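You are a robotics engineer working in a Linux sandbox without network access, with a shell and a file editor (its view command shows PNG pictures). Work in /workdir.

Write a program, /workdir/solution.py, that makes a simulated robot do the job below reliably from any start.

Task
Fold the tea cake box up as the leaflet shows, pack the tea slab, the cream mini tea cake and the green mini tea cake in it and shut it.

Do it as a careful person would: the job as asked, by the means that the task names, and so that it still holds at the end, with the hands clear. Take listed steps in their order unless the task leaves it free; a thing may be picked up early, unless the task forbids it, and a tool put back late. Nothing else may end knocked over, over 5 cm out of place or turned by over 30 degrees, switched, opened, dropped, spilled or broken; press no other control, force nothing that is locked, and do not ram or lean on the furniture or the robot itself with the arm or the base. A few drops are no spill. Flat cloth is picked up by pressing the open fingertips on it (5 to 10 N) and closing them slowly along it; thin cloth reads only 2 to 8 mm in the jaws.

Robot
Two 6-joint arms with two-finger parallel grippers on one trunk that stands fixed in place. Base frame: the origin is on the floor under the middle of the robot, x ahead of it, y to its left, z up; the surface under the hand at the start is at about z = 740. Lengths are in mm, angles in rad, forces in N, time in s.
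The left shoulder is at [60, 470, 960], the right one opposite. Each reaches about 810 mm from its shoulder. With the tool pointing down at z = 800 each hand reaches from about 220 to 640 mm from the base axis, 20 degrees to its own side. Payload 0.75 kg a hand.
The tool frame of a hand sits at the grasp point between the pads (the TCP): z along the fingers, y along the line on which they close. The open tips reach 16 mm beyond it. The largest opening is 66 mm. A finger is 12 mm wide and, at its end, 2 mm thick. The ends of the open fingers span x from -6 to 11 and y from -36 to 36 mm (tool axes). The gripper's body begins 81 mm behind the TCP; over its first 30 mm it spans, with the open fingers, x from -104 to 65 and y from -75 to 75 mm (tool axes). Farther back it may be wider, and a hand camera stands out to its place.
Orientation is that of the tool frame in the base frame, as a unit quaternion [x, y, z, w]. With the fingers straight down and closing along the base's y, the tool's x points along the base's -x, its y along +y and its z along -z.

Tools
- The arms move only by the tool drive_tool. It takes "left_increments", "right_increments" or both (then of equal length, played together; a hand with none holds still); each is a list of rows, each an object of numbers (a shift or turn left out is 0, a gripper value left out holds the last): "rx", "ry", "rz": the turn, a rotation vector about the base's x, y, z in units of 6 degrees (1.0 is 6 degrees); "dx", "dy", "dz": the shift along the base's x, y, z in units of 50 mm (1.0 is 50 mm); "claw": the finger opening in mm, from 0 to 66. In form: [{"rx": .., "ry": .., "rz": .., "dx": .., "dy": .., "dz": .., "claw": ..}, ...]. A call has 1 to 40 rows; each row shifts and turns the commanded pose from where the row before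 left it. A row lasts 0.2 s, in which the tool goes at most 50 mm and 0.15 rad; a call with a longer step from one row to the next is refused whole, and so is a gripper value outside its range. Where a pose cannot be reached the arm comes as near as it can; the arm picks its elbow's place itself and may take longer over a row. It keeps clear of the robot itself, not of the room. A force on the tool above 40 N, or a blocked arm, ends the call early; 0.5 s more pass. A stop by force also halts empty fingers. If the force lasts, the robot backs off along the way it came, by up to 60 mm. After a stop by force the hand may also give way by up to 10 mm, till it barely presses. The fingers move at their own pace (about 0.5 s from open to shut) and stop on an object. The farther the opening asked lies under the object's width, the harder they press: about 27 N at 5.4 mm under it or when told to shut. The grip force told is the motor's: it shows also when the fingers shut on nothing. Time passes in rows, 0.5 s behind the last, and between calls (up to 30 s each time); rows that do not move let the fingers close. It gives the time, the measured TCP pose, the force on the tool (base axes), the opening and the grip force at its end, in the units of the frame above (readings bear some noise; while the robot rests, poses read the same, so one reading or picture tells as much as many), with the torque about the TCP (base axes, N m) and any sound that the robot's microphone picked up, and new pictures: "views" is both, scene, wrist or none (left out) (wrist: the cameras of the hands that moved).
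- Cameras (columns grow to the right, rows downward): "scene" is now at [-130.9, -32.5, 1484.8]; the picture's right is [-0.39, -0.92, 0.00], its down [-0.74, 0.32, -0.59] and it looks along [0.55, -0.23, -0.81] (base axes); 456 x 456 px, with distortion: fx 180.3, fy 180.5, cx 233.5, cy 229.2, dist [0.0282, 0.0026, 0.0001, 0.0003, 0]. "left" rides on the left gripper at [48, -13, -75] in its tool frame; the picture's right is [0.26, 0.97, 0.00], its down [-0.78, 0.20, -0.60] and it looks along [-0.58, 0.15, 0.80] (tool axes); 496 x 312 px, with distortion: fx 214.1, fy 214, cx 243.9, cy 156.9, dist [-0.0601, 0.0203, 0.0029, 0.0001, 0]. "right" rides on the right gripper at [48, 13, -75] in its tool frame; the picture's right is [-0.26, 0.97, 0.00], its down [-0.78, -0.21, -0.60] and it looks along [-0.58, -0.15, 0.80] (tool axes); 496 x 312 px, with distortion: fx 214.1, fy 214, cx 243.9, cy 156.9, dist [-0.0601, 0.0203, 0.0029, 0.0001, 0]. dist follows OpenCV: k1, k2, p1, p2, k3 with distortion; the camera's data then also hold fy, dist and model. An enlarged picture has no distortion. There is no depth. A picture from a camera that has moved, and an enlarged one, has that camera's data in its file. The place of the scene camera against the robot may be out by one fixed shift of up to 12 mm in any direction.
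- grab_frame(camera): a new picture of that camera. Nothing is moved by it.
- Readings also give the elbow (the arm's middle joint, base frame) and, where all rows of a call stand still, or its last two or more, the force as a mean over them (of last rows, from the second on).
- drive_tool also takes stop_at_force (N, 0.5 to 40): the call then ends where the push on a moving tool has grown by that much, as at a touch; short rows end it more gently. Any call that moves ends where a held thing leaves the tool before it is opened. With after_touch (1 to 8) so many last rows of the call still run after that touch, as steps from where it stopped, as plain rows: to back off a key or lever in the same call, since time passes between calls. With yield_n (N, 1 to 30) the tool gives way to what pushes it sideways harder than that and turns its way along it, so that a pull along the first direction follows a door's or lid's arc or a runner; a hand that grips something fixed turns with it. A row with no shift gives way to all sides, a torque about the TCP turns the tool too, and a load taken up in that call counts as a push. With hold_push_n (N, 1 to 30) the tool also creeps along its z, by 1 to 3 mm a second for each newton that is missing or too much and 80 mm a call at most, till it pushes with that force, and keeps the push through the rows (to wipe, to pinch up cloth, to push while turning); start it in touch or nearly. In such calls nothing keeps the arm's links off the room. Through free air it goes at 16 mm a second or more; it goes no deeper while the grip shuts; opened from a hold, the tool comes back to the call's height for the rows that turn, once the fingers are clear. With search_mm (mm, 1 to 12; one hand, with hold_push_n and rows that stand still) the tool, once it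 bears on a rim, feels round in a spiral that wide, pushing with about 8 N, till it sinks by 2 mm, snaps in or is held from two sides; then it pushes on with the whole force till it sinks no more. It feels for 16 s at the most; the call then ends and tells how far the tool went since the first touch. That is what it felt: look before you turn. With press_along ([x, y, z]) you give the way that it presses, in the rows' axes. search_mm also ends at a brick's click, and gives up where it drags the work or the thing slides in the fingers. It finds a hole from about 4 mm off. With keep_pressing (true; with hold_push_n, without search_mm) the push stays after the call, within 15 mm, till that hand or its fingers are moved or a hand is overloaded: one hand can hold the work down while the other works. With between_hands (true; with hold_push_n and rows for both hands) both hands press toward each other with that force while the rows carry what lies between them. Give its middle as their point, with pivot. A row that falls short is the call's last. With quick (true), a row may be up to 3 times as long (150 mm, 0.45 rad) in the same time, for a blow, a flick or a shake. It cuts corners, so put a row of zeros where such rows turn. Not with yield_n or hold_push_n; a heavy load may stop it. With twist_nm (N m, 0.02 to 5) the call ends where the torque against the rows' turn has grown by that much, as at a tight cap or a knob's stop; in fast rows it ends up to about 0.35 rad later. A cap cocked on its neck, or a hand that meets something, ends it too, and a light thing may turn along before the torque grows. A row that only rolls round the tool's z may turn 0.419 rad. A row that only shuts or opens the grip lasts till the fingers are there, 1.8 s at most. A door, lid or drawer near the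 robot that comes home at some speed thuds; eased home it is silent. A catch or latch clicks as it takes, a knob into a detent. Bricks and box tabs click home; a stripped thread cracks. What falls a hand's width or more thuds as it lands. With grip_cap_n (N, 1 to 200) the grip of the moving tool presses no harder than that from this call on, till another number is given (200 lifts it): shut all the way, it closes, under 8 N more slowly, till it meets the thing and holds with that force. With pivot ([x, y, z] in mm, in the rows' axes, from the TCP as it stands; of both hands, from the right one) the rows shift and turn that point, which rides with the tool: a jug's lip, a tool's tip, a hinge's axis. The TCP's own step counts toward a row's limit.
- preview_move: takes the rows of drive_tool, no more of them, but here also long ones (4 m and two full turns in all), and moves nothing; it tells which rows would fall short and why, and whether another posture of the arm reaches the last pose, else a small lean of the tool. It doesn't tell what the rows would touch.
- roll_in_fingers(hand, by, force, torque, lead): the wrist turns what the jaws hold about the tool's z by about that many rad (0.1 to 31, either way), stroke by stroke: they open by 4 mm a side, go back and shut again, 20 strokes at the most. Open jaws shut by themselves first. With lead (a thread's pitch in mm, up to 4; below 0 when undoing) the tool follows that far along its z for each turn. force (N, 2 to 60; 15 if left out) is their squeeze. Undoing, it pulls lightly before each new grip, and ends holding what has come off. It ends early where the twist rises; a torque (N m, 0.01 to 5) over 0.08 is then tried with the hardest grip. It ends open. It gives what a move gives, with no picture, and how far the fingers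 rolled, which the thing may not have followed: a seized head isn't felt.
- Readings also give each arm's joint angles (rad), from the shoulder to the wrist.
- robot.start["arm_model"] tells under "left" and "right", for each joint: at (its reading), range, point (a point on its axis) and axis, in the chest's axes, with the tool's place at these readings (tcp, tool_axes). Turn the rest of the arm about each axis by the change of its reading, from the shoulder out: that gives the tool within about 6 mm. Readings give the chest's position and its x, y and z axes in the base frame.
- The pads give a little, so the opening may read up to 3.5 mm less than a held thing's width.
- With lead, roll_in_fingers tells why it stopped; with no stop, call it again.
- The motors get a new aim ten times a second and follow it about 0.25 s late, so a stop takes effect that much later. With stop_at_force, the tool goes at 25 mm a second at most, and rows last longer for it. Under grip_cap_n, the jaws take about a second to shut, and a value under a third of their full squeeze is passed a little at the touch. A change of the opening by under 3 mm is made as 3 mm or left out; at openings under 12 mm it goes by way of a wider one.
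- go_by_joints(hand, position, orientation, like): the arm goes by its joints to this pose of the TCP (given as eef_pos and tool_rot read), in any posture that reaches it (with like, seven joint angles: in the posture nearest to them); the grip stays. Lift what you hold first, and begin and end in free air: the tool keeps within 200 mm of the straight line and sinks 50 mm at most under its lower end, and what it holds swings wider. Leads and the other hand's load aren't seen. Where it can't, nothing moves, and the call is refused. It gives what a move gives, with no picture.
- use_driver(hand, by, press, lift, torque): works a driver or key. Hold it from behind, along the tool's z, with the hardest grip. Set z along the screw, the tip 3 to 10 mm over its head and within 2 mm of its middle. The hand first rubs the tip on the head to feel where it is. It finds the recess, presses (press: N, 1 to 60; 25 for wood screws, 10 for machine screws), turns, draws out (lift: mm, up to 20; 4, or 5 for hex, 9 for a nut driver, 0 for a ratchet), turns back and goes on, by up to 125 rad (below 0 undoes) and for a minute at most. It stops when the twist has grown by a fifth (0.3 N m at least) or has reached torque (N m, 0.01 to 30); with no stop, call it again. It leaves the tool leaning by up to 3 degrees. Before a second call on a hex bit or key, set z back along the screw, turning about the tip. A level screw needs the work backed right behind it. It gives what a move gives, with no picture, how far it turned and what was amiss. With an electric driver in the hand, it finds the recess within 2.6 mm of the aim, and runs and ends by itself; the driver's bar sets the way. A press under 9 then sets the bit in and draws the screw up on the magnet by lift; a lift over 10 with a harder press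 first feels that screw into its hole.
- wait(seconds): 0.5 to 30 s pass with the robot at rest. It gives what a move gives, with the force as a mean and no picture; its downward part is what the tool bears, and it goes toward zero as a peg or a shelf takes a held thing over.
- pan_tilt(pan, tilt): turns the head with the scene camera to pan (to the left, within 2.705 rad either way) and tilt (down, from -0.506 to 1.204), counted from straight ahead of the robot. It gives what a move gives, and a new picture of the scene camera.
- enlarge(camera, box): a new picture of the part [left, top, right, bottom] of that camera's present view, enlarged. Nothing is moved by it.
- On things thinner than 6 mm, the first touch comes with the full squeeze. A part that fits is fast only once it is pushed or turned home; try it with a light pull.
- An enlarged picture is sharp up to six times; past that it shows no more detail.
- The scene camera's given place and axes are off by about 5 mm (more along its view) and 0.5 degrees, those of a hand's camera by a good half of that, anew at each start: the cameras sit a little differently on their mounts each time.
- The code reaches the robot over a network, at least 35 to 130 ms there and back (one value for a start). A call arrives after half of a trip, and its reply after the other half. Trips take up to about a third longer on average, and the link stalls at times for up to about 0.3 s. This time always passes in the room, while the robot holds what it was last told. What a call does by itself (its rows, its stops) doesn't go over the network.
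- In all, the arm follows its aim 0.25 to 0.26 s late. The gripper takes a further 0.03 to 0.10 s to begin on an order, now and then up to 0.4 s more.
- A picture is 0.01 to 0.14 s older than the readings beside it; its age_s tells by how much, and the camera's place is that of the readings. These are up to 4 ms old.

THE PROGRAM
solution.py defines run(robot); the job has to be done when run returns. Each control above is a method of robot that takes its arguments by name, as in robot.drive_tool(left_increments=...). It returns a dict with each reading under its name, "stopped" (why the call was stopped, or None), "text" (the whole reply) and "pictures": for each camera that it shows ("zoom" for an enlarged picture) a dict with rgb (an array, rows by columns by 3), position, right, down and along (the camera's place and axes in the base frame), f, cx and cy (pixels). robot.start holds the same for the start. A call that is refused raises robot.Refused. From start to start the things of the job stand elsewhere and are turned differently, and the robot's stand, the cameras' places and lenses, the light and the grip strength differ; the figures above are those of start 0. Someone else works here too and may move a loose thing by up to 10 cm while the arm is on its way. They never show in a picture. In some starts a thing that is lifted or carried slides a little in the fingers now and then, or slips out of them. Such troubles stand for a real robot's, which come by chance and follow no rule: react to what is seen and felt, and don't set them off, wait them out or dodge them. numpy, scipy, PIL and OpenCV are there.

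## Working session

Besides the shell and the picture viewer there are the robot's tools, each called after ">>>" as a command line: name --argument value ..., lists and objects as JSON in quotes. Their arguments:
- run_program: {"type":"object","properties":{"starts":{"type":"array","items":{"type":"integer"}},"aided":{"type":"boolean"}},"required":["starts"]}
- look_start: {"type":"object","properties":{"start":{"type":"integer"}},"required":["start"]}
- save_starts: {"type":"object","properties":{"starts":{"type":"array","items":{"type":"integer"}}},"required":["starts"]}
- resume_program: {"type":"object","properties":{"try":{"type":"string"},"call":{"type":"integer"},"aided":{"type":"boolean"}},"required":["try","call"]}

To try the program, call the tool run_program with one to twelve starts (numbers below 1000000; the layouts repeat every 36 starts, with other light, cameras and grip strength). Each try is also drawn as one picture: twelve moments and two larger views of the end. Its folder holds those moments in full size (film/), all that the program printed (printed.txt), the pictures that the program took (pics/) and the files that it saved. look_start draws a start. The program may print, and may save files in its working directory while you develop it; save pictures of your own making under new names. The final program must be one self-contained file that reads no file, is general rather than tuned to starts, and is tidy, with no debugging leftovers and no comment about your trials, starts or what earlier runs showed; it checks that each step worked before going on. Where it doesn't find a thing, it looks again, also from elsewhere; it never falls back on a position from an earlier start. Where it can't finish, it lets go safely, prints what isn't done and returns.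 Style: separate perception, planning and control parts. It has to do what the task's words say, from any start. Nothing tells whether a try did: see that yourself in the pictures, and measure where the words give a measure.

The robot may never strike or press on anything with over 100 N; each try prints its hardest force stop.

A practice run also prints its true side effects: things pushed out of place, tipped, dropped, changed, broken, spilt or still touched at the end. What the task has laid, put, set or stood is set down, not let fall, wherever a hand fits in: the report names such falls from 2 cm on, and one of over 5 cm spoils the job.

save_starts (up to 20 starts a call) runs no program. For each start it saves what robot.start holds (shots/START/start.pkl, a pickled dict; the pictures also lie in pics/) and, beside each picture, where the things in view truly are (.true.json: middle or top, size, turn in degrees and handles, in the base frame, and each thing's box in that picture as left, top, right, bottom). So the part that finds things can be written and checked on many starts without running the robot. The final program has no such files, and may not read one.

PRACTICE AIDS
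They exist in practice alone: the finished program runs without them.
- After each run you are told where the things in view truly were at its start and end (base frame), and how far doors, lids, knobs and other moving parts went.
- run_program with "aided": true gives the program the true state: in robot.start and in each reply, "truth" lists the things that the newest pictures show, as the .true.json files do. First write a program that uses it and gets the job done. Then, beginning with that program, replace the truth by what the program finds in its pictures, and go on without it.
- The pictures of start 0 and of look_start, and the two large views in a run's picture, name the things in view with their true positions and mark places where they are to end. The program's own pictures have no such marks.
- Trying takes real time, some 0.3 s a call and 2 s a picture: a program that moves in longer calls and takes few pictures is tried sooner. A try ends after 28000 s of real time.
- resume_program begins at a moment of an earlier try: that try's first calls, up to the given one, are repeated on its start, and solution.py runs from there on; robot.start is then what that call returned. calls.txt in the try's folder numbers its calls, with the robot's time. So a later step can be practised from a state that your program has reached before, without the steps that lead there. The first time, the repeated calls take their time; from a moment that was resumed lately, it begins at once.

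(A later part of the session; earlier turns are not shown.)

>>> run_program --starts '[2,4,14,17,18,19,20,21,22,23,24,25]' --aided true

```text
start 2: the program ran to its end; ended at 1159 s after 492 calls; force stops 0; side effects: none; picture: runs/071_start2/film.png
truly, at the start (base frame, mm): tea cake box middle [491.0, 216.0, 741.0], turned 165.0 degrees; tea slab middle [582.0, -244.0, 750.0], turned 73.0 degrees; tea cake box inside top [491.0, 214.0, 743.0], turned 165.0 degrees; mini tea cake middle [412.0, -170.0, 750.0], turned -122.0 degrees; mini tea cake middle [465.0, -300.0, 750.0], turned -17.0 degrees; tea cake box lid flap middle [426.0, -36.0, 741.0], turned to 0.0 degrees (shut 90.0, open 0.0); tea cake box right lid wing middle [338.0, 68.0, 741.0], turned to 0.0 degrees (shut 90.0, open 0.0); tea cake box lid middle [446.0, 43.0, 741.0], turned to -0.0 degrees (shut 90.0, open 0.0); tea cake box right back ear middle [350.0, 158.0, 741.0], turned to 0.0 degrees (shut 90.0, open 0.0); tea cake box right side middle [373.0, 246.0, 741.0], turned to 0.0 degrees (shut 90.0, open 0.0); tea cake box back wall middle [468.0, 127.0, 741.0], turned to -0.0 degrees (shut 90.0, open 0.0); tea cake box left lid wing middle [552.0, 13.0, 741.0], turned to 0.0 degrees (shut 90.0, open 0.0); tea cake box right front ear middle [397.0, 336.0, 741.0], turned to -0.0 degrees (shut 90.0, open 0.0); tea cake box front wall middle [514.0, 305.0, 741.0], turned to -0.0 degrees (shut 90.0, open 0.0); tea cake box left back ear middle [586.0, 97.0, 741.0], turned to 0.0 degrees (shut 90.0, open 0.0); tea cake box wall top middle [521.0, 332.0, 741.0], turned to -0.0 degrees (shut 90.0, open 0.0)
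truly, at the end (base frame, mm): tea cake box middle [386.0, 38.0, 741.0], turned 179.0 degrees; tea slab middle [393.0, 0.0, 753.0], turned 179.0 degrees; tea cake box inside top [386.0, 37.0, 743.0], turned 179.0 degrees; mini tea cake middle [423.0, 59.0, 753.0], turned -137.0 degrees; mini tea cake middle [347.0, 61.0, 753.0], turned -17.0 degrees; blue sample tube middle [528.0, -660.0, 803.0], turned -90.0 degrees; tea cake box wall top middle [387.0, 102.0, 792.0], turned to 80.5 degrees (shut 90.0, open 0.0); tea cake box front wall middle [387.0, 105.0, 767.0], turned to 89.5 degrees (shut 90.0, open 0.0); tea cake box inner wall middle [387.0, 98.0, 768.0], turned to 98.5 degrees (shut 90.0, open 0.0); tea cake box lid flap middle [387.0, 93.0, 766.0], turned to 85.3 degrees (shut 90.0, open 0.0); filling block middle [500.0, -720.0, 754.0], turned -90.0 degrees; tea cake box lid middle [386.0, 31.0, 789.0], turned to 94.4 degrees (shut 90.0, open 0.0); tea cake box right side middle [290.0, 40.0, 767.0], turned to 89.7 degrees (shut 90.0, open 0.0); tea cake box back wall middle [385.0, -29.0, 767.0], turned to 87.6 degrees (shut 90.0, open 0.0); tea cake box right lid wing middle [295.0, 35.0, 771.0], turned to 92.5 degrees (shut 90.0, open 0.0)
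truly, parts that move: tea cake box lid flap turns from 90 (shut) to 0 (open) degrees: 0 at the start, 0 to 124.9 on the way, 85.3 at the end; tea cake box right lid wing turns from 90 (shut) to 0 (open) degrees: 0 at the start, 0 to 172 on the way, 92.5 at the end; tea cake box lid turns from 90 (shut) to 0 (open) degrees: -0 at the start, -0.3 to 94.4 on the way, 94.4 at the end; tea cake box right back ear turns from 90 (shut) to 0 (open) degrees: 0 at the start, -47.4 to 172 on the way, 89.9 at the end; tea cake box right side turns from 90 (shut) to 0 (open) degrees: 0 at the start, 0 to 153.1 on the way, 89.7 at the end; tea cake box back wall turns from 90 (shut) to 0 (open) degrees: -0 at the start, -0.6 to 90.5 on the way, 87.6 at the end; tea cake box left lid wing turns from 90 (shut) to 0 (open) degrees: 0 at the start, 0 to 172 on the way, 93 at the end; tea cake box right front ear turns from 90 (shut) to 0 (open) degrees: -0 at the start, -47.5 to 172 on the way, 89.6 at the end
 39 bench 292 664 box [492.7 211.  -15. ]
394 TROUBLE the tea slab slipped out of the fingers
The box is folded, packed and shut.
492 end t=1159 fw=89 top=76 inn=98 bw=87 lid=92 flap=86 FS=90 Ffe=90 Fbe=95 Fw=95 NS=88 Nfe=90 Nbe=96 Nw=94

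start 4: the program ran to its end; ended at 1023 s after 419 calls; force stops 0; side effects: none; picture: runs/071_start4/film.png
truly, at the start (base frame, mm): tea cake box middle [359.0, 79.0, 741.0], turned -150.0 degrees; tea slab middle [457.0, -324.0, 750.0], turned -74.0 degrees; tea cake box inside top [360.0, 78.0, 743.0], turned -150.0 degrees; mini tea cake middle [359.0, -229.0, 750.0], turned 10.0 degrees; mini tea cake middle [323.0, -350.0, 750.0], turned 165.0 degrees; tea cake box back wall middle [405.0, 0.0, 741.0], turned to -0.0 degrees (shut 90.0, open 0.0); tea cake box right back ear middle [300.0, -61.0, 741.0], turned to 0.0 degrees (shut 90.0, open 0.0); tea cake box right side middle [254.0, 18.0, 741.0], turned to 0.0 degrees (shut 90.0, open 0.0); tea cake box lid middle [449.0, -75.0, 741.0], turned to -0.0 degrees (shut 90.0, open 0.0); tea cake box right lid wing middle [355.0, -133.0, 741.0], turned to 0.0 degrees (shut 90.0, open 0.0); tea cake box front wall middle [313.0, 158.0, 741.0], turned to -0.0 degrees (shut 90.0, open 0.0); tea cake box left back ear middle [510.0, 62.0, 741.0], turned to 0.0 degrees (shut 90.0, open 0.0); tea cake box left side middle [464.0, 141.0, 741.0], turned to 0.0 degrees (shut 90.0, open 0.0); tea cake box right front ear middle [207.0, 98.0, 741.0], turned to -0.0 degrees (shut 90.0, open 0.0); tea cake box wall top middle [298.0, 183.0, 741.0], turned to -0.0 degrees (shut 90.0, open 0.0); tea cake box left lid wing middle [546.0, -21.0, 741.0], turned to 0.0 degrees (shut 90.0, open 0.0)
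truly, at the end (base frame, mm): tea cake box middle [396.0, 40.0, 741.0], turned 178.0 degrees; tea slab middle [403.0, 2.0, 753.0], turned -2.0 degrees; tea cake box inside top [396.0, 38.0, 743.0], turned 178.0 degrees; mini tea cake middle [433.0, 60.0, 753.0], turned -36.0 degrees; mini tea cake middle [357.0, 60.0, 753.0], turned 165.0 degrees; tea cake box wall top middle [398.0, 103.0, 792.0], turned to 80.8 degrees (shut 90.0, open 0.0); blue sample tube middle [428.0, -710.0, 803.0], turned -90.0 degrees; tea cake box front wall middle [398.0, 106.0, 767.0], turned to 89.5 degrees (shut 90.0, open 0.0); leaflet middle [675.0, 321.0, 873.0], turned -83.0 degrees; tea cake box inner wall middle [398.0, 99.0, 768.0], turned to 98.3 degrees (shut 90.0, open 0.0); tea cake box lid flap middle [398.0, 95.0, 766.0], turned to 85.1 degrees (shut 90.0, open 0.0); tea cake box lid middle [396.0, 33.0, 789.0], turned to 94.6 degrees (shut 90.0, open 0.0); tea cake box right side middle [300.0, 43.0, 767.0], turned to 89.8 degrees (shut 90.0, open 0.0); tea cake box right lid wing middle [305.0, 38.0, 770.0], turned to 92.2 degrees (shut 90.0, open 0.0); filling block middle [400.0, -770.0, 754.0], turned -90.0 degrees
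truly, parts that move: tea cake box back wall turns from 90 (shut) to 0 (open) degrees: -0 at the start, -0.6 to 90.6 on the way, 87.7 at the end; tea cake box right back ear turns from 90 (shut) to 0 (open) degrees: 0 at the start, -68.6 to 172 on the way, 90 at the end; tea cake box right side turns from 90 (shut) to 0 (open) degrees: 0 at the start, 0 to 159.7 on the way, 89.8 at the end; tea cake box lid turns from 90 (shut) to 0 (open) degrees: -0 at the start, -0.3 to 94.6 on the way, 94.6 at the end; tea cake box right lid wing turns from 90 (shut) to 0 (open) degrees: 0 at the start, 0 to 172 on the way, 92.2 at the end; tea cake box front wall turns from 90 (shut) to 0 (open) degrees: -0 at the start, -0.1 to 90.9 on the way, 89.5 at the end; tea cake box left back ear turns from 90 (shut) to 0 (open) degrees: 0 at the start, -31.5 to 172 on the way, 89.9 at the end; tea cake box left side turns from 90 (shut) to 0 (open) degrees: 0 at the start, 0 to 148.8 on the way, 88.8 at the end
 39 bench 230 576 box [353.7  79.7  30.3]
The box is folded, packed and shut.
419 end t=1023 fw=89 top=77 inn=98 bw=87 lid=105 flap=86 FS=90 Ffe=90 Fbe=95 Fw=95 NS=88 Nfe=90 Nbe=96 Nw=94

start 14: the program ran to its end; ended at 1042 s after 437 calls; force stops 0; side effects: none; picture: runs/071_start14/film.png
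truly, at the start (base frame, mm): tea cake box middle [454.0, 197.0, 741.0], turned 178.0 degrees; tea slab middle [534.0, -214.0, 750.0], turned 34.0 degrees; tea cake box inside top [454.0, 195.0, 743.0], turned 178.0 degrees; mini tea cake middle [363.0, -303.0, 750.0], turned 9.0 degrees; mini tea cake middle [342.0, -165.0, 750.0], turned -99.0 degrees; tea cake box lid flap middle [446.0, -63.0, 741.0], turned to 0.0 degrees (shut 90.0, open 0.0); tea cake box right lid wing middle [338.0, 19.0, 741.0], turned to 0.0 degrees (shut 90.0, open 0.0); tea cake box lid middle [449.0, 19.0, 741.0], turned to -0.0 degrees (shut 90.0, open 0.0); tea cake box right back ear middle [330.0, 109.0, 741.0], turned to 0.0 degrees (shut 90.0, open 0.0); tea cake box right side middle [332.0, 200.0, 741.0], turned to 0.0 degrees (shut 90.0, open 0.0); tea cake box back wall middle [451.0, 105.0, 741.0], turned to -0.0 degrees (shut 90.0, open 0.0); tea cake box left lid wing middle [559.0, 13.0, 741.0], turned to 0.0 degrees (shut 90.0, open 0.0); tea cake box right front ear middle [335.0, 293.0, 741.0], turned to -0.0 degrees (shut 90.0, open 0.0); tea cake box front wall middle [456.0, 289.0, 741.0], turned to -0.0 degrees (shut 90.0, open 0.0); tea cake box left back ear middle [572.0, 102.0, 741.0], turned to 0.0 degrees (shut 90.0, open 0.0); tea cake box wall top middle [457.0, 317.0, 741.0], turned to -0.0 degrees (shut 90.0, open 0.0)
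truly, at the end (base frame, mm): tea cake box middle [390.0, 49.0, 741.0], turned 179.0 degrees; tea slab middle [398.0, 12.0, 753.0], turned 0.0 degrees; tea cake box inside top [390.0, 47.0, 743.0], turned 179.0 degrees; mini tea cake middle [428.0, 71.0, 753.0], turned -6.0 degrees; mini tea cake middle [349.0, 73.0, 753.0], turned -100.0 degrees; blue sample tube middle [478.0, -660.0, 803.0], turned -90.0 degrees; tea cake box wall top middle [390.0, 112.0, 792.0], turned to 80.2 degrees (shut 90.0, open 0.0); tea cake box front wall middle [390.0, 116.0, 767.0], turned to 89.5 degrees (shut 90.0, open 0.0); tea cake box inner wall middle [390.0, 108.0, 768.0], turned to 98.9 degrees (shut 90.0, open 0.0); tea cake box lid flap middle [390.0, 104.0, 767.0], turned to 85.9 degrees (shut 90.0, open 0.0); filling block middle [450.0, -720.0, 754.0], turned -90.0 degrees; tea cake box lid middle [390.0, 42.0, 790.0], turned to 93.9 degrees (shut 90.0, open 0.0); tea cake box right side middle [293.0, 50.0, 767.0], turned to 89.7 degrees (shut 90.0, open 0.0); tea cake box right lid wing middle [299.0, 45.0, 771.0], turned to 92.9 degrees (shut 90.0, open 0.0); leaflet middle [737.0, 407.0, 873.0], turned -83.0 degrees
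truly, parts that move: tea cake box lid flap turns from 90 (shut) to 0 (open) degrees: 0 at the start, 0 to 121.8 on the way, 85.9 at the end; tea cake box right lid wing turns from 90 (shut) to 0 (open) degrees: 0 at the start, 0 to 172 on the way, 92.9 at the end; tea cake box lid turns from 90 (shut) to 0 (open) degrees: -0 at the start, -0.2 to 93.9 on the way, 93.9 at the end; tea cake box right back ear turns from 90 (shut) to 0 (open) degrees: 0 at the start, -63.7 to 172 on the way, 90.8 at the end; tea cake box right side turns from 90 (shut) to 0 (open) degrees: 0 at the start, 0 to 157.8 on the way, 89.7 at the end; tea cake box back wall turns from 90 (shut) to 0 (open) degrees: -0 at the start, -1 to 90.6 on the way, 87.7 at the end; tea cake box left lid wing turns from 90 (shut) to 0 (open) degrees: 0 at the start, 0 to 172 on the way, 93.5 at the end; tea cake box right front ear turns from 90 (shut) to 0 (open) degrees: -0 at the start, -63.7 to 172 on the way, 89.6 at the end
 39 bench 252 636 box [456.6 193.6  -2.1]
The box is folded, packed and shut.
437 end t=1042 fw=89 top=77 inn=98 bw=87 lid=102 flap=86 FS=90 Ffe=90 Fbe=96 Fw=96 NS=88 Nfe=90 Nbe=96 Nw=94

start 17: the program ran to its end; ended at 1123 s after 476 calls; force stops 0; side effects: none; picture: runs/071_start17/film.png
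truly, at the start (base frame, mm): tea cake box middle [446.0, 63.0, 741.0], turned 146.0 degrees; tea slab middle [485.0, -328.0, 750.0], turned 176.0 degrees; tea cake box inside top [446.0, 62.0, 743.0], turned 146.0 degrees; mini tea cake middle [405.0, -226.0, 750.0], turned -39.0 degrees; mini tea cake middle [598.0, -208.0, 750.0], turned 153.0 degrees; tea cake box right back ear middle [295.0, 56.0, 741.0], turned to 0.0 degrees (shut 90.0, open 0.0); tea cake box right side middle [346.0, 132.0, 741.0], turned to 0.0 degrees (shut 90.0, open 0.0); tea cake box back wall middle [395.0, -13.0, 741.0], turned to -0.0 degrees (shut 90.0, open 0.0); tea cake box right lid wing middle [253.0, -25.0, 741.0], turned to 0.0 degrees (shut 90.0, open 0.0); tea cake box right front ear middle [398.0, 208.0, 741.0], turned to -0.0 degrees (shut 90.0, open 0.0); tea cake box lid middle [346.0, -84.0, 741.0], turned to -0.0 degrees (shut 90.0, open 0.0); tea cake box front wall middle [498.0, 139.0, 741.0], turned to -0.0 degrees (shut 90.0, open 0.0); tea cake box wall top middle [514.0, 163.0, 741.0], turned to -0.0 degrees (shut 90.0, open 0.0); tea cake box lid flap middle [300.0, -152.0, 741.0], turned to 0.0 degrees (shut 90.0, open 0.0); tea cake box left lid wing middle [436.0, -149.0, 741.0], turned to 0.0 degrees (shut 90.0, open 0.0); tea cake box inner wall middle [530.0, 186.0, 741.0], turned to -0.0 degrees (shut 90.0, open 0.0)
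truly, at the end (base frame, mm): tea cake box middle [391.0, 47.0, 741.0], turned 179.0 degrees; tea slab middle [399.0, 12.0, 753.0], turned 179.0 degrees; tea cake box inside top [391.0, 45.0, 743.0], turned 179.0 degrees; mini tea cake middle [432.0, 69.0, 753.0], turned -54.0 degrees; mini tea cake middle [352.0, 73.0, 753.0], turned 154.0 degrees; tea cake box wall top middle [392.0, 110.0, 792.0], turned to 82.2 degrees (shut 90.0, open 0.0); tea cake box front wall middle [392.0, 114.0, 767.0], turned to 89.5 degrees (shut 90.0, open 0.0); tea cake box inner wall middle [392.0, 107.0, 768.0], turned to 96.9 degrees (shut 90.0, open 0.0); tea cake box lid flap middle [392.0, 102.0, 768.0], turned to 86.3 degrees (shut 90.0, open 0.0); blue sample tube middle [528.0, -710.0, 803.0], turned -90.0 degrees; tea cake box lid middle [391.0, 40.0, 790.0], turned to 93.4 degrees (shut 90.0, open 0.0); tea cake box right side middle [294.0, 49.0, 767.0], turned to 89.6 degrees (shut 90.0, open 0.0); tea cake box right lid wing middle [300.0, 44.0, 772.0], turned to 92.9 degrees (shut 90.0, open 0.0)
truly, parts that move: tea cake box right back ear turns from 90 (shut) to 0 (open) degrees: 0 at the start, -57.7 to 172 on the way, 90.8 at the end; tea cake box right side turns from 90 (shut) to 0 (open) degrees: 0 at the start, 0 to 156 on the way, 89.6 at the end; tea cake box back wall turns from 90 (shut) to 0 (open) degrees: -0 at the start, -0.6 to 90.6 on the way, 87.7 at the end; tea cake box right lid wing turns from 90 (shut) to 0 (open) degrees: 0 at the start, 0 to 172 on the way, 92.9 at the end; tea cake box right front ear turns from 90 (shut) to 0 (open) degrees: -0 at the start, -57.7 to 172 on the way, 89.6 at the end; tea cake box lid turns from 90 (shut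) to 0 (open) degrees: -0 at the start, -0.1 to 93.4 on the way, 93.4 at the end; tea cake box front wall turns from 90 (shut) to 0 (open) degrees: -0 at the start, -0.1 to 90.6 on the way, 89.5 at the end; tea cake box wall top turns from 90 (shut) to 0 (open) degrees: -0 at the start, -3.5 to 85.4 on the way, 82.2 at the end
 39 bench 292 688 box [445.7  60.9 -34.3]
216 TROUBLE the fingertip slipped off the edge
The box is folded, packed and shut.
476 end t=1122 fw=89 top=76 inn=98 bw=87 lid=91 flap=86 FS=91 Ffe=90 Fbe=95 Fw=96 NS=89 Nfe=90 Nbe=97 Nw=93

start 18: the program ran to its end; ended at 1113 s after 474 calls; force stops 0; side effects: none; picture: runs/071_start18/film.png
truly, at the start (base frame, mm): tea cake box middle [464.0, 201.0, 741.0], turned 180.0 degrees; tea slab middle [505.0, -148.0, 750.0], turned -102.0 degrees; tea cake box inside top [464.0, 200.0, 743.0], turned 180.0 degrees; mini tea cake middle [306.0, -50.0, 750.0], turned -29.0 degrees; mini tea cake middle [364.0, -165.0, 750.0], turned 40.0 degrees; tea cake box right lid wing middle [352.0, 21.0, 741.0], turned to 0.0 degrees (shut 90.0, open 0.0); tea cake box lid flap middle [462.0, -59.0, 741.0], turned to 0.0 degrees (shut 90.0, open 0.0); tea cake box lid middle [462.0, 23.0, 741.0], turned to -0.0 degrees (shut 90.0, open 0.0); tea cake box right side middle [342.0, 202.0, 741.0], turned to 0.0 degrees (shut 90.0, open 0.0); tea cake box right back ear middle [342.0, 111.0, 741.0], turned to 0.0 degrees (shut 90.0, open 0.0); tea cake box right front ear middle [343.0, 295.0, 741.0], turned to -0.0 degrees (shut 90.0, open 0.0); tea cake box back wall middle [463.0, 110.0, 741.0], turned to -0.0 degrees (shut 90.0, open 0.0); tea cake box front wall middle [465.0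, 293.0, 741.0], turned to -0.0 degrees (shut 90.0, open 0.0); tea cake box left lid wing middle [573.0, 19.0, 741.0], turned to 0.0 degrees (shut 90.0, open 0.0); tea cake box wall top middle [465.0, 322.0, 741.0], turned to -0.0 degrees (shut 90.0, open 0.0); tea cake box inner wall middle [465.0, 350.0, 741.0], turned to -0.0 degrees (shut 90.0, open 0.0)
truly, at the end (base frame, mm): tea cake box middle [383.0, 35.0, 741.0], turned 177.0 degrees; tea slab middle [386.0, -4.0, 753.0], turned -3.0 degrees; tea cake box inside top [382.0, 33.0, 743.0], turned 177.0 degrees; mini tea cake middle [421.0, 53.0, 753.0], turned -45.0 degrees; mini tea cake middle [345.0, 62.0, 753.0], turned 38.0 degrees; blue sample tube middle [478.0, -560.0, 803.0], turned -90.0 degrees; filling block middle [450.0, -620.0, 754.0], turned -90.0 degrees; tea cake box wall top middle [386.0, 98.0, 792.0], turned to 77.7 degrees (shut 90.0, open 0.0); tea cake box front wall middle [387.0, 102.0, 767.0], turned to 89.6 degrees (shut 90.0, open 0.0); tea cake box inner wall middle [386.0, 95.0, 768.0], turned to 101.3 degrees (shut 90.0, open 0.0); tea cake box lid flap middle [386.0, 90.0, 770.0], turned to 86.7 degrees (shut 90.0, open 0.0); tea cake box lid middle [382.0, 28.0, 791.0], turned to 93.0 degrees (shut 90.0, open 0.0); tea cake box right side middle [286.0, 41.0, 767.0], turned to 89.5 degrees (shut 90.0, open 0.0); tea cake box right lid wing middle [291.0, 36.0, 772.0], turned to 92.7 degrees (shut 90.0, open 0.0); tea cake box back wall middle [379.0, -33.0, 767.0], turned to 87.5 degrees (shut 90.0, open 0.0)
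truly, parts that move: tea cake box right lid wing turns from 90 (shut) to 0 (open) degrees: 0 at the start, 0 to 172 on the way, 92.7 at the end; tea cake box lid flap turns from 90 (shut) to 0 (open) degrees: 0 at the start, -0.1 to 120.2 on the way, 86.7 at the end; tea cake box lid turns from 90 (shut) to 0 (open) degrees: -0 at the start, -0.2 to 93 on the way, 93 at the end; tea cake box right side turns from 90 (shut) to 0 (open) degrees: 0 at the start, 0 to 160.2 on the way, 89.5 at the end; tea cake box right back ear turns from 90 (shut) to 0 (open) degrees: 0 at the start, -71 to 172 on the way, 89.8 at the end; tea cake box right front ear turns from 90 (shut) to 0 (open) degrees: -0 at the start, -71.3 to 172 on the way, 89.6 at the end; tea cake box back wall turns from 90 (shut) to 0 (open) degrees: -0 at the start, -0.5 to 90.5 on the way, 87.5 at the end; tea cake box front wall turns from 90 (shut) to 0 (open) degrees: -0 at the start, -0.1 to 90.6 on the way, 89.6 at the end
 39 bench 252 640 box [464.4 208.9   0.3]
The box is folded, packed and shut.
474 end t=1113 fw=89 top=76 inn=98 bw=87 lid=95 flap=86 FS=90 Ffe=90 Fbe=95 Fw=96 NS=88 Nfe=90 Nbe=97 Nw=93

start 19: the program ran to its end; ended at 1344 s after 526 calls; force stops 0; side effects: none; picture: runs/071_start19/film.png
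truly, at the start (base frame, mm): tea cake box middle [393.0, 162.0, 741.0], turned -151.0 degrees; tea slab middle [532.0, -266.0, 750.0], turned 78.0 degrees; tea cake box inside top [394.0, 160.0, 743.0], turned -151.0 degrees; mini tea cake middle [437.0, -199.0, 750.0], turned 158.0 degrees; mini tea cake middle [322.0, -177.0, 750.0], turned -12.0 degrees; tea cake box right lid wing middle [384.0, -51.0, 741.0], turned to 0.0 degrees (shut 90.0, open 0.0); tea cake box lid flap middle [519.0, -66.0, 741.0], turned to 0.0 degrees (shut 90.0, open 0.0); tea cake box right side middle [287.0, 103.0, 741.0], turned to 0.0 degrees (shut 90.0, open 0.0); tea cake box right back ear middle [331.0, 23.0, 741.0], turned to 0.0 degrees (shut 90.0, open 0.0); tea cake box lid middle [479.0, 5.0, 741.0], turned to -0.0 degrees (shut 90.0, open 0.0); tea cake box right front ear middle [242.0, 184.0, 741.0], turned to -0.0 degrees (shut 90.0, open 0.0); tea cake box back wall middle [437.0, 81.0, 741.0], turned to -0.0 degrees (shut 90.0, open 0.0); tea cake box front wall middle [349.0, 242.0, 741.0], turned to -0.0 degrees (shut 90.0, open 0.0); tea cake box wall top middle [335.0, 267.0, 741.0], turned to -0.0 degrees (shut 90.0, open 0.0); tea cake box inner wall middle [322.0, 291.0, 741.0], turned to -0.0 degrees (shut 90.0, open 0.0); tea cake box left lid wing middle [577.0, 56.0, 741.0], turned to 0.0 degrees (shut 90.0, open 0.0)
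truly, at the end (base frame, mm): tea cake box middle [405.0, 25.0, 741.0], turned -180.0 degrees; tea slab middle [414.0, -13.0, 753.0], turned -180.0 degrees; tea cake box inside top [405.0, 23.0, 743.0], turned -180.0 degrees; mini tea cake middle [444.0, 55.0, 753.0], turned 126.0 degrees; mini tea cake middle [358.0, 55.0, 753.0], turned -9.0 degrees; blue sample tube middle [478.0, -660.0, 803.0], turned -90.0 degrees; tea cake box lid middle [405.0, -57.0, 840.0], turned to 53.1 degrees (shut 90.0, open 0.0); tea cake box wall top middle [405.0, 89.0, 792.0], turned to 80.0 degrees (shut 90.0, open 0.0); tea cake box lid flap middle [405.0, -24.0, 911.0], turned to 41.8 degrees (shut 90.0, open 0.0); tea cake box right lid wing middle [313.0, -38.0, 838.0], turned to 90.3 degrees (shut 90.0, open 0.0); tea cake box front wall middle [405.0, 92.0, 767.0], turned to 89.5 degrees (shut 90.0, open 0.0); tea cake box inner wall middle [405.0, 85.0, 768.0], turned to 99.0 degrees (shut 90.0, open 0.0); filling block middle [450.0, -720.0, 754.0], turned -90.0 degrees; tea cake box back wall middle [405.0, -57.0, 761.0], turned to 51.8 degrees (shut 90.0, open 0.0); tea cake box left lid wing middle [496.0, -38.0, 838.0], turned to 90.6 degrees (shut 90.0, open 0.0); tea cake box right back ear middle [336.0, -39.0, 767.0], turned to 88.9 degrees (shut 90.0, open 0.0)
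truly, parts that move: tea cake box right lid wing turns from 90 (shut) to 0 (open) degrees: 0 at the start, 0 to 172 on the way, 90.3 at the end; tea cake box lid flap turns from 90 (shut) to 0 (open) degrees: 0 at the start, 0 to 110.1 on the way, 41.8 at the end; tea cake box right side turns from 90 (shut) to 0 (open) degrees: 0 at the start, 0 to 159.8 on the way, 89 at the end; tea cake box right back ear turns from 90 (shut) to 0 (open) degrees: 0 at the start, -68.9 to 172 on the way, 88.9 at the end; tea cake box lid turns from 90 (shut) to 0 (open) degrees: -0 at the start, -0.2 to 88.7 on the way, 53.1 at the end; tea cake box right front ear turns from 90 (shut) to 0 (open) degrees: -0 at the start, -70.7 to 172 on the way, 89.6 at the end; tea cake box back wall turns from 90 (shut) to 0 (open) degrees: -0 at the start, -0.7 to 90.6 on the way, 51.8 at the end; tea cake box front wall turns from 90 (shut) to 0 (open) degrees: -0 at the start, -0.1 to 91.1 on the way, 89.5 at the end
 39 bench 248 636 box [394.5 157.9  28.7]
524 TROUBLE it did not hold
Stopped, because it did not hold. Not done: shut the lid
526 end t=1344 fw=89 top=75 inn=98 bw=53 lid=52 flap=45 FS=90 Ffe=90 Fbe=96 Fw=96 NS=88 Nfe=90 Nbe=96 Nw=94

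start 20: the program ran to its end; ended at 1028 s after 428 calls; force stops 0; side effects: none; picture: runs/071_start20/film.png
truly, at the start (base frame, mm): tea cake box middle [386.0, 143.0, 741.0], turned 162.0 degrees; tea slab middle [481.0, -311.0, 750.0], turned -140.0 degrees; tea cake box inside top [385.0, 142.0, 743.0], turned 162.0 degrees; mini tea cake middle [320.0, -348.0, 750.0], turned -62.0 degrees; mini tea cake middle [347.0, -201.0, 750.0], turned -55.0 degrees; tea cake box back wall middle [358.0, 56.0, 741.0], turned to -0.0 degrees (shut 90.0, open 0.0); tea cake box right back ear middle [243.0, 93.0, 741.0], turned to 0.0 degrees (shut 90.0, open 0.0); tea cake box right lid wing middle [226.0, 4.0, 741.0], turned to 0.0 degrees (shut 90.0, open 0.0); tea cake box lid middle [332.0, -27.0, 741.0], turned to -0.0 degrees (shut 90.0, open 0.0); tea cake box right side middle [270.0, 180.0, 741.0], turned to 0.0 degrees (shut 90.0, open 0.0); tea cake box lid flap middle [307.0, -105.0, 741.0], turned to 0.0 degrees (shut 90.0, open 0.0); tea cake box left lid wing middle [436.0, -63.0, 741.0], turned to 0.0 degrees (shut 90.0, open 0.0); tea cake box left back ear middle [474.0, 19.0, 741.0], turned to 0.0 degrees (shut 90.0, open 0.0); tea cake box left side middle [502.0, 106.0, 741.0], turned to 0.0 degrees (shut 90.0, open 0.0); tea cake box front wall middle [414.0, 231.0, 741.0], turned to -0.0 degrees (shut 90.0, open 0.0); tea cake box right front ear middle [298.0, 268.0, 741.0], turned to -0.0 degrees (shut 90.0, open 0.0)
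truly, at the end (base frame, mm): tea cake box middle [391.0, 40.0, 741.0], turned 178.0 degrees; tea slab middle [397.0, 2.0, 753.0], turned 179.0 degrees; tea cake box inside top [391.0, 38.0, 743.0], turned 178.0 degrees; mini tea cake middle [430.0, 61.0, 753.0], turned -95.0 degrees; mini tea cake middle [353.0, 64.0, 753.0], turned -62.0 degrees; tea cake box wall top middle [393.0, 103.0, 792.0], turned to 80.3 degrees (shut 90.0, open 0.0); blue sample tube middle [428.0, -710.0, 803.0], turned -90.0 degrees; tea cake box front wall middle [393.0, 107.0, 767.0], turned to 89.5 degrees (shut 90.0, open 0.0); tea cake box inner wall middle [393.0, 100.0, 768.0], turned to 98.8 degrees (shut 90.0, open 0.0); tea cake box lid flap middle [393.0, 95.0, 765.0], turned to 84.5 degrees (shut 90.0, open 0.0); leaflet middle [702.0, 327.0, 873.0], turned -82.0 degrees; tea cake box lid middle [391.0, 33.0, 788.0], turned to 95.2 degrees (shut 90.0, open 0.0); tea cake box right side middle [295.0, 43.0, 767.0], turned to 89.8 degrees (shut 90.0, open 0.0); tea cake box right lid wing middle [300.0, 37.0, 770.0], turned to 93.1 degrees (shut 90.0, open 0.0); tea cake box back wall middle [389.0, -28.0, 767.0], turned to 87.7 degrees (shut 90.0, open 0.0); filling block middle [400.0, -770.0, 754.0], turned -90.0 degrees
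truly, parts that move: tea cake box back wall turns from 90 (shut) to 0 (open) degrees: -0 at the start, -0.4 to 90.5 on the way, 87.7 at the end; tea cake box right back ear turns from 90 (shut) to 0 (open) degrees: 0 at the start, -69.1 to 172 on the way, 90.3 at the end; tea cake box right lid wing turns from 90 (shut) to 0 (open) degrees: 0 at the start, 0 to 172 on the way, 93.1 at the end; tea cake box lid turns from 90 (shut) to 0 (open) degrees: -0 at the start, -0.3 to 95.2 on the way, 95.2 at the end; tea cake box right side turns from 90 (shut) to 0 (open) degrees: 0 at the start, 0 to 159.9 on the way, 89.8 at the end; tea cake box lid flap turns from 90 (shut) to 0 (open) degrees: 0 at the start, -0.1 to 114.3 on the way, 84.5 at the end; tea cake box left lid wing turns from 90 (shut) to 0 (open) degrees: 0 at the start, 0 to 172 on the way, 93.1 at the end; tea cake box left back ear turns from 90 (shut) to 0 (open) degrees: 0 at the start, -34.9 to 172 on the way, 90.3 at the end
 39 bench 232 584 box [384.5 141.8 -17.7]
The box is folded, packed and shut.
428 end t=1028 fw=89 top=76 inn=98 bw=87 lid=105 flap=86 FS=90 Ffe=90 Fbe=95 Fw=95 NS=88 Nfe=90 Nbe=96 Nw=95

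start 21: the program ran to its end; ended at 1107 s after 450 calls; force stops 0; side effects: none; picture: runs/071_start21/film.png
truly, at the start (base frame, mm): tea cake box middle [407.0, 131.0, 741.0], turned 172.0 degrees; tea slab middle [307.0, -337.0, 750.0], turned -142.0 degrees; tea cake box inside top [406.0, 129.0, 743.0], turned 172.0 degrees; mini tea cake middle [340.0, -213.0, 750.0], turned -74.0 degrees; mini tea cake middle [474.0, -299.0, 750.0], turned -26.0 degrees; tea cake box lid flap middle [372.0, -127.0, 741.0], turned to 0.0 degrees (shut 90.0, open 0.0); tea cake box lid middle [383.0, -46.0, 741.0], turned to -0.0 degrees (shut 90.0, open 0.0); tea cake box right back ear middle [274.0, 57.0, 741.0], turned to 0.0 degrees (shut 90.0, open 0.0); tea cake box right side middle [286.0, 147.0, 741.0], turned to 0.0 degrees (shut 90.0, open 0.0); tea cake box right lid wing middle [273.0, -34.0, 741.0], turned to 0.0 degrees (shut 90.0, open 0.0); tea cake box left lid wing middle [492.0, -64.0, 741.0], turned to 0.0 degrees (shut 90.0, open 0.0); tea cake box back wall middle [394.0, 40.0, 741.0], turned to -0.0 degrees (shut 90.0, open 0.0); tea cake box right front ear middle [299.0, 239.0, 741.0], turned to -0.0 degrees (shut 90.0, open 0.0); tea cake box front wall middle [419.0, 222.0, 741.0], turned to -0.0 degrees (shut 90.0, open 0.0); tea cake box left back ear middle [515.0, 24.0, 741.0], turned to 0.0 degrees (shut 90.0, open 0.0); tea cake box wall top middle [423.0, 250.0, 741.0], turned to -0.0 degrees (shut 90.0, open 0.0)
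truly, at the end (base frame, mm): tea cake box middle [387.0, 36.0, 741.0], turned 178.0 degrees; tea slab middle [396.0, -1.0, 753.0], turned -2.0 degrees; tea cake box inside top [387.0, 34.0, 743.0], turned 178.0 degrees; mini tea cake middle [425.0, 56.0, 753.0], turned -74.0 degrees; mini tea cake middle [347.0, 57.0, 753.0], turned -26.0 degrees; blue sample tube middle [428.0, -660.0, 803.0], turned -90.0 degrees; leaflet middle [668.0, 402.0, 873.0], turned -81.0 degrees; tea cake box wall top middle [389.0, 99.0, 792.0], turned to 82.4 degrees (shut 90.0, open 0.0); tea cake box front wall middle [389.0, 102.0, 767.0], turned to 89.5 degrees (shut 90.0, open 0.0); tea cake box inner wall middle [389.0, 95.0, 768.0], turned to 96.7 degrees (shut 90.0, open 0.0); tea cake box lid flap middle [389.0, 91.0, 764.0], turned to 84.3 degrees (shut 90.0, open 0.0); filling block middle [400.0, -720.0, 754.0], turned -90.0 degrees; tea cake box lid middle [387.0, 29.0, 788.0], turned to 95.4 degrees (shut 90.0, open 0.0); tea cake box right side middle [291.0, 38.0, 767.0], turned to 89.8 degrees (shut 90.0, open 0.0); tea cake box right lid wing middle [296.0, 33.0, 769.0], turned to 92.7 degrees (shut 90.0, open 0.0)
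truly, parts that move: tea cake box lid flap turns from 90 (shut) to 0 (open) degrees: 0 at the start, 0 to 113.2 on the way, 84.3 at the end; tea cake box lid turns from 90 (shut) to 0 (open) degrees: -0 at the start, -0.3 to 95.4 on the way, 95.4 at the end; tea cake box right back ear turns from 90 (shut) to 0 (open) degrees: 0 at the start, -57.7 to 172 on the way, 89.8 at the end; tea cake box right side turns from 90 (shut) to 0 (open) degrees: 0 at the start, 0 to 156 on the way, 89.8 at the end; tea cake box right lid wing turns from 90 (shut) to 0 (open) degrees: 0 at the start, 0 to 172 on the way, 92.7 at the end; tea cake box left lid wing turns from 90 (shut) to 0 (open) degrees: 0 at the start, 0 to 172 on the way, 93.6 at the end; tea cake box back wall turns from 90 (shut) to 0 (open) degrees: -0 at the start, -0.5 to 90.5 on the way, 87.7 at the end; tea cake box right front ear turns from 90 (shut) to 0 (open) degrees: -0 at the start, -57.7 to 172 on the way, 89.6 at the end
 39 bench 236 592 box [407.1 135.8  -7.2]
The box is folded, packed and shut.
450 end t=1107 fw=89 top=76 inn=98 bw=87 lid=105 flap=86 FS=90 Ffe=90 Fbe=94 Fw=95 NS=88 Nfe=90 Nbe=96 Nw=94

start 22: the program ran to its end; ended at 989 s after 414 calls; force stops 0; side effects: none; picture: runs/071_start22/film.png
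truly, at the start (base frame, mm): tea cake box middle [403.0, 85.0, 741.0], turned -165.0 degrees; tea slab middle [521.0, -406.0, 750.0], turned -136.0 degrees; tea cake box inside top [404.0, 83.0, 743.0], turned -165.0 degrees; mini tea cake middle [316.0, -314.0, 750.0], turned 39.0 degrees; mini tea cake middle [540.0, -305.0, 750.0], turned 10.0 degrees; tea cake box right back ear middle [309.0, -34.0, 741.0], turned to 0.0 degrees (shut 90.0, open 0.0); tea cake box right side middle [286.0, 54.0, 741.0], turned to 0.0 degrees (shut 90.0, open 0.0); tea cake box back wall middle [427.0, -4.0, 741.0], turned to -0.0 degrees (shut 90.0, open 0.0); tea cake box right lid wing middle [343.0, -119.0, 741.0], turned to 0.0 degrees (shut 90.0, open 0.0); tea cake box lid middle [449.0, -88.0, 741.0], turned to -0.0 degrees (shut 90.0, open 0.0); tea cake box lid flap middle [470.0, -167.0, 741.0], turned to 0.0 degrees (shut 90.0, open 0.0); tea cake box right front ear middle [262.0, 143.0, 741.0], turned to -0.0 degrees (shut 90.0, open 0.0); tea cake box front wall middle [380.0, 174.0, 741.0], turned to -0.0 degrees (shut 90.0, open 0.0); tea cake box wall top middle [373.0, 201.0, 741.0], turned to -0.0 degrees (shut 90.0, open 0.0); tea cake box left back ear middle [544.0, 28.0, 741.0], turned to 0.0 degrees (shut 90.0, open 0.0); tea cake box left side middle [521.0, 116.0, 741.0], turned to 0.0 degrees (shut 90.0, open 0.0)
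truly, at the end (base frame, mm): tea cake box middle [385.0, 35.0, 741.0], turned 179.0 degrees; tea slab middle [387.0, -4.0, 753.0], turned 179.0 degrees; tea cake box inside top [385.0, 33.0, 743.0], turned 179.0 degrees; mini tea cake middle [420.0, 55.0, 753.0], turned 8.0 degrees; mini tea cake middle [345.0, 58.0, 753.0], turned -141.0 degrees; tea cake box wall top middle [386.0, 98.0, 792.0], turned to 81.3 degrees (shut 90.0, open 0.0); tea cake box front wall middle [386.0, 102.0, 767.0], turned to 89.5 degrees (shut 90.0, open 0.0); tea cake box inner wall middle [386.0, 95.0, 768.0], turned to 97.8 degrees (shut 90.0, open 0.0); tea cake box lid flap middle [386.0, 90.0, 764.0], turned to 84.4 degrees (shut 90.0, open 0.0); blue sample tube middle [478.0, -760.0, 803.0], turned -90.0 degrees; tea cake box right side middle [288.0, 37.0, 767.0], turned to 89.8 degrees (shut 90.0, open 0.0); tea cake box lid middle [385.0, 28.0, 788.0], turned to 95.4 degrees (shut 90.0, open 0.0); tea cake box back wall middle [383.0, -33.0, 767.0], turned to 87.7 degrees (shut 90.0, open 0.0); tea cake box right lid wing middle [293.0, 32.0, 769.0], turned to 91.9 degrees (shut 90.0, open 0.0); tea cake box right back ear middle [315.0, -27.0, 767.0], turned to 89.8 degrees (shut 90.0, open 0.0)
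truly, parts that move: tea cake box right back ear turns from 90 (shut) to 0 (open) degrees: 0 at the start, -61.1 to 172 on the way, 89.8 at the end; tea cake box right side turns from 90 (shut) to 0 (open) degrees: 0 at the start, 0 to 157 on the way, 89.8 at the end; tea cake box back wall turns from 90 (shut) to 0 (open) degrees: -0 at the start, -0.5 to 90.5 on the way, 87.7 at the end; tea cake box right lid wing turns from 90 (shut) to 0 (open) degrees: 0 at the start, 0 to 172 on the way, 91.9 at the end; tea cake box lid turns from 90 (shut) to 0 (open) degrees: -0 at the start, -0.3 to 95.4 on the way, 95.4 at the end; tea cake box lid flap turns from 90 (shut) to 0 (open) degrees: 0 at the start, 0 to 111 on the way, 84.4 at the end; tea cake box right front ear turns from 90 (shut) to 0 (open) degrees: -0 at the start, -61.2 to 172 on the way, 89.6 at the end; tea cake box front wall turns from 90 (shut) to 0 (open) degrees: -0 at the start, -0.1 to 90.7 on the way, 89.5 at the end
 39 bench 252 608 box [408.6  82.8  14.6]
The box is folded, packed and shut.
414 end t=989 fw=89 top=76 inn=98 bw=86 lid=92 flap=86 FS=90 Ffe=90 Fbe=95 Fw=97 NS=88 Nfe=90 Nbe=96 Nw=94

start 23: the program ran to its end; ended at 1029 s after 434 calls; force stops 0; side effects: none; picture: runs/071_start23/film.png
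truly, at the start (base frame, mm): tea cake box middle [403.0, 178.0, 741.0], turned 171.0 degrees; tea slab middle [491.0, -254.0, 750.0], turned 152.0 degrees; tea cake box inside top [403.0, 177.0, 743.0], turned 171.0 degrees; mini tea cake middle [294.0, -248.0, 750.0], turned 84.0 degrees; mini tea cake middle [313.0, -334.0, 750.0], turned 148.0 degrees; tea cake box back wall middle [389.0, 88.0, 741.0], turned to -0.0 degrees (shut 90.0, open 0.0); tea cake box right back ear middle [269.0, 107.0, 741.0], turned to 0.0 degrees (shut 90.0, open 0.0); tea cake box lid middle [376.0, 2.0, 741.0], turned to -0.0 degrees (shut 90.0, open 0.0); tea cake box right lid wing middle [266.0, 16.0, 741.0], turned to 0.0 degrees (shut 90.0, open 0.0); tea cake box right side middle [283.0, 197.0, 741.0], turned to 0.0 degrees (shut 90.0, open 0.0); tea cake box left back ear middle [509.0, 69.0, 741.0], turned to 0.0 degrees (shut 90.0, open 0.0); tea cake box lid flap middle [363.0, -79.0, 741.0], turned to 0.0 degrees (shut 90.0, open 0.0); tea cake box left lid wing middle [484.0, -18.0, 741.0], turned to 0.0 degrees (shut 90.0, open 0.0); tea cake box front wall middle [418.0, 269.0, 741.0], turned to -0.0 degrees (shut 90.0, open 0.0); tea cake box left side middle [524.0, 159.0, 741.0], turned to 0.0 degrees (shut 90.0, open 0.0); tea cake box right front ear middle [298.0, 289.0, 741.0], turned to -0.0 degrees (shut 90.0, open 0.0)
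truly, at the end (base frame, mm): tea cake box middle [388.0, 47.0, 741.0], turned 178.0 degrees; tea slab middle [396.0, 9.0, 753.0], turned 178.0 degrees; tea cake box inside top [388.0, 45.0, 743.0], turned 178.0 degrees; mini tea cake middle [429.0, 69.0, 753.0], turned 52.0 degrees; mini tea cake middle [349.0, 71.0, 753.0], turned 148.0 degrees; leaflet middle [655.0, 360.0, 873.0], turned -84.0 degrees; tea cake box wall top middle [390.0, 110.0, 792.0], turned to 81.9 degrees (shut 90.0, open 0.0); blue sample tube middle [428.0, -710.0, 803.0], turned -90.0 degrees; tea cake box front wall middle [390.0, 114.0, 767.0], turned to 89.5 degrees (shut 90.0, open 0.0); tea cake box inner wall middle [390.0, 106.0, 768.0], turned to 97.2 degrees (shut 90.0, open 0.0); tea cake box lid flap middle [390.0, 102.0, 765.0], turned to 84.6 degrees (shut 90.0, open 0.0); tea cake box lid middle [388.0, 40.0, 788.0], turned to 95.1 degrees (shut 90.0, open 0.0); tea cake box right side middle [292.0, 50.0, 767.0], turned to 89.8 degrees (shut 90.0, open 0.0); tea cake box right lid wing middle [297.0, 45.0, 770.0], turned to 92.3 degrees (shut 90.0, open 0.0); filling block middle [400.0, -770.0, 754.0], turned -90.0 degrees
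truly, parts that move: tea cake box back wall turns from 90 (shut) to 0 (open) degrees: -0 at the start, -0.5 to 90.5 on the way, 87.7 at the end; tea cake box right back ear turns from 90 (shut) to 0 (open) degrees: 0 at the start, -68 to 172 on the way, 89.9 at the end; tea cake box lid turns from 90 (shut) to 0 (open) degrees: -0 at the start, -0.2 to 95.3 on the way, 95.1 at the end; tea cake box right lid wing turns from 90 (shut) to 0 (open) degrees: 0 at the start, 0 to 172 on the way, 92.3 at the end; tea cake box right side turns from 90 (shut) to 0 (open) degrees: 0 at the start, 0 to 159.7 on the way, 89.8 at the end; tea cake box left back ear turns from 90 (shut) to 0 (open) degrees: 0 at the start, -34.5 to 172 on the way, 89.8 at the end; tea cake box lid flap turns from 90 (shut) to 0 (open) degrees: 0 at the start, 0 to 123.9 on the way, 84.6 at the end; tea cake box left lid wing turns from 90 (shut) to 0 (open) degrees: 0 at the start, 0 to 172 on the way, 93.1 at the end
 39 bench 232 580 box [404.2 178.8  -8.9]
The box is folded, packed and shut.
434 end t=1028 fw=89 top=76 inn=98 bw=87 lid=92 flap=86 FS=91 Ffe=90 Fbe=96 Fw=96 NS=88 Nfe=90 Nbe=96 Nw=93

start 24: the program ran to its end; ended at 1075 s after 458 calls; force stops 0; side effects: none; picture: runs/071_start24/film.png
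truly, at the start (base frame, mm): tea cake box middle [438.0, 161.0, 741.0], turned 162.0 degrees; tea slab middle [562.0, -249.0, 750.0], turned -104.0 degrees; tea cake box inside top [438.0, 159.0, 743.0], turned 162.0 degrees; mini tea cake middle [468.0, -304.0, 750.0], turned 99.0 degrees; mini tea cake middle [536.0, -130.0, 750.0], turned 5.0 degrees; tea cake box right back ear middle [294.0, 113.0, 741.0], turned to 0.0 degrees (shut 90.0, open 0.0); tea cake box back wall middle [409.0, 74.0, 741.0], turned to -0.0 degrees (shut 90.0, open 0.0); tea cake box right side middle [323.0, 199.0, 741.0], turned to 0.0 degrees (shut 90.0, open 0.0); tea cake box right lid wing middle [276.0, 24.0, 741.0], turned to 0.0 degrees (shut 90.0, open 0.0); tea cake box lid middle [382.0, -8.0, 741.0], turned to -0.0 degrees (shut 90.0, open 0.0); tea cake box right front ear middle [352.0, 287.0, 741.0], turned to -0.0 degrees (shut 90.0, open 0.0); tea cake box lid flap middle [356.0, -86.0, 741.0], turned to 0.0 degrees (shut 90.0, open 0.0); tea cake box front wall middle [467.0, 248.0, 741.0], turned to -0.0 degrees (shut 90.0, open 0.0); tea cake box left back ear middle [525.0, 36.0, 741.0], turned to 0.0 degrees (shut 90.0, open 0.0); tea cake box left lid wing middle [486.0, -46.0, 741.0], turned to 0.0 degrees (shut 90.0, open 0.0); tea cake box left side middle [554.0, 123.0, 741.0], turned to 0.0 degrees (shut 90.0, open 0.0)
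truly, at the end (base frame, mm): tea cake box middle [390.0, 33.0, 741.0], turned 179.0 degrees; tea slab middle [397.0, -4.0, 753.0], turned 179.0 degrees; tea cake box inside top [390.0, 31.0, 743.0], turned 179.0 degrees; mini tea cake middle [427.0, 56.0, 753.0], turned 83.0 degrees; mini tea cake middle [351.0, 57.0, 753.0], turned 20.0 degrees; tea cake box wall top middle [392.0, 96.0, 792.0], turned to 83.9 degrees (shut 90.0, open 0.0); blue sample tube middle [478.0, -710.0, 803.0], turned -90.0 degrees; tea cake box front wall middle [392.0, 100.0, 767.0], turned to 89.5 degrees (shut 90.0, open 0.0); tea cake box inner wall middle [391.0, 93.0, 768.0], turned to 95.3 degrees (shut 90.0, open 0.0); tea cake box lid flap middle [391.0, 88.0, 765.0], turned to 84.5 degrees (shut 90.0, open 0.0); tea cake box back wall middle [388.0, -35.0, 767.0], turned to 87.7 degrees (shut 90.0, open 0.0); tea cake box right back ear middle [320.0, -29.0, 767.0], turned to 90.0 degrees (shut 90.0, open 0.0); leaflet middle [742.0, 356.0, 873.0], turned -79.0 degrees; tea cake box lid middle [390.0, 26.0, 788.0], turned to 95.2 degrees (shut 90.0, open 0.0); tea cake box right side middle [293.0, 35.0, 767.0], turned to 89.7 degrees (shut 90.0, open 0.0)
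truly, parts that move: tea cake box right back ear turns from 90 (shut) to 0 (open) degrees: 0 at the start, -44.7 to 172 on the way, 90 at the end; tea cake box back wall turns from 90 (shut) to 0 (open) degrees: -0 at the start, -0.6 to 90.6 on the way, 87.7 at the end; tea cake box right side turns from 90 (shut) to 0 (open) degrees: 0 at the start, 0 to 152.4 on the way, 89.7 at the end; tea cake box right lid wing turns from 90 (shut) to 0 (open) degrees: 0 at the start, 0 to 172 on the way, 92.8 at the end; tea cake box lid turns from 90 (shut) to 0 (open) degrees: -0 at the start, -0.3 to 95.2 on the way, 95.2 at the end; tea cake box right front ear turns from 90 (shut) to 0 (open) degrees: -0 at the start, -44.7 to 172 on the way, 89.6 at the end; tea cake box lid flap turns from 90 (shut) to 0 (open) degrees: 0 at the start, 0 to 110.2 on the way, 84.5 at the end; tea cake box front wall turns from 90 (shut) to 0 (open) degrees: -0 at the start, -0.1 to 90.6 on the way, 89.5 at the end
 39 bench 240 632 box [432.9 158.4 -18.8]
 45 TROUBLE the tea slab has moved
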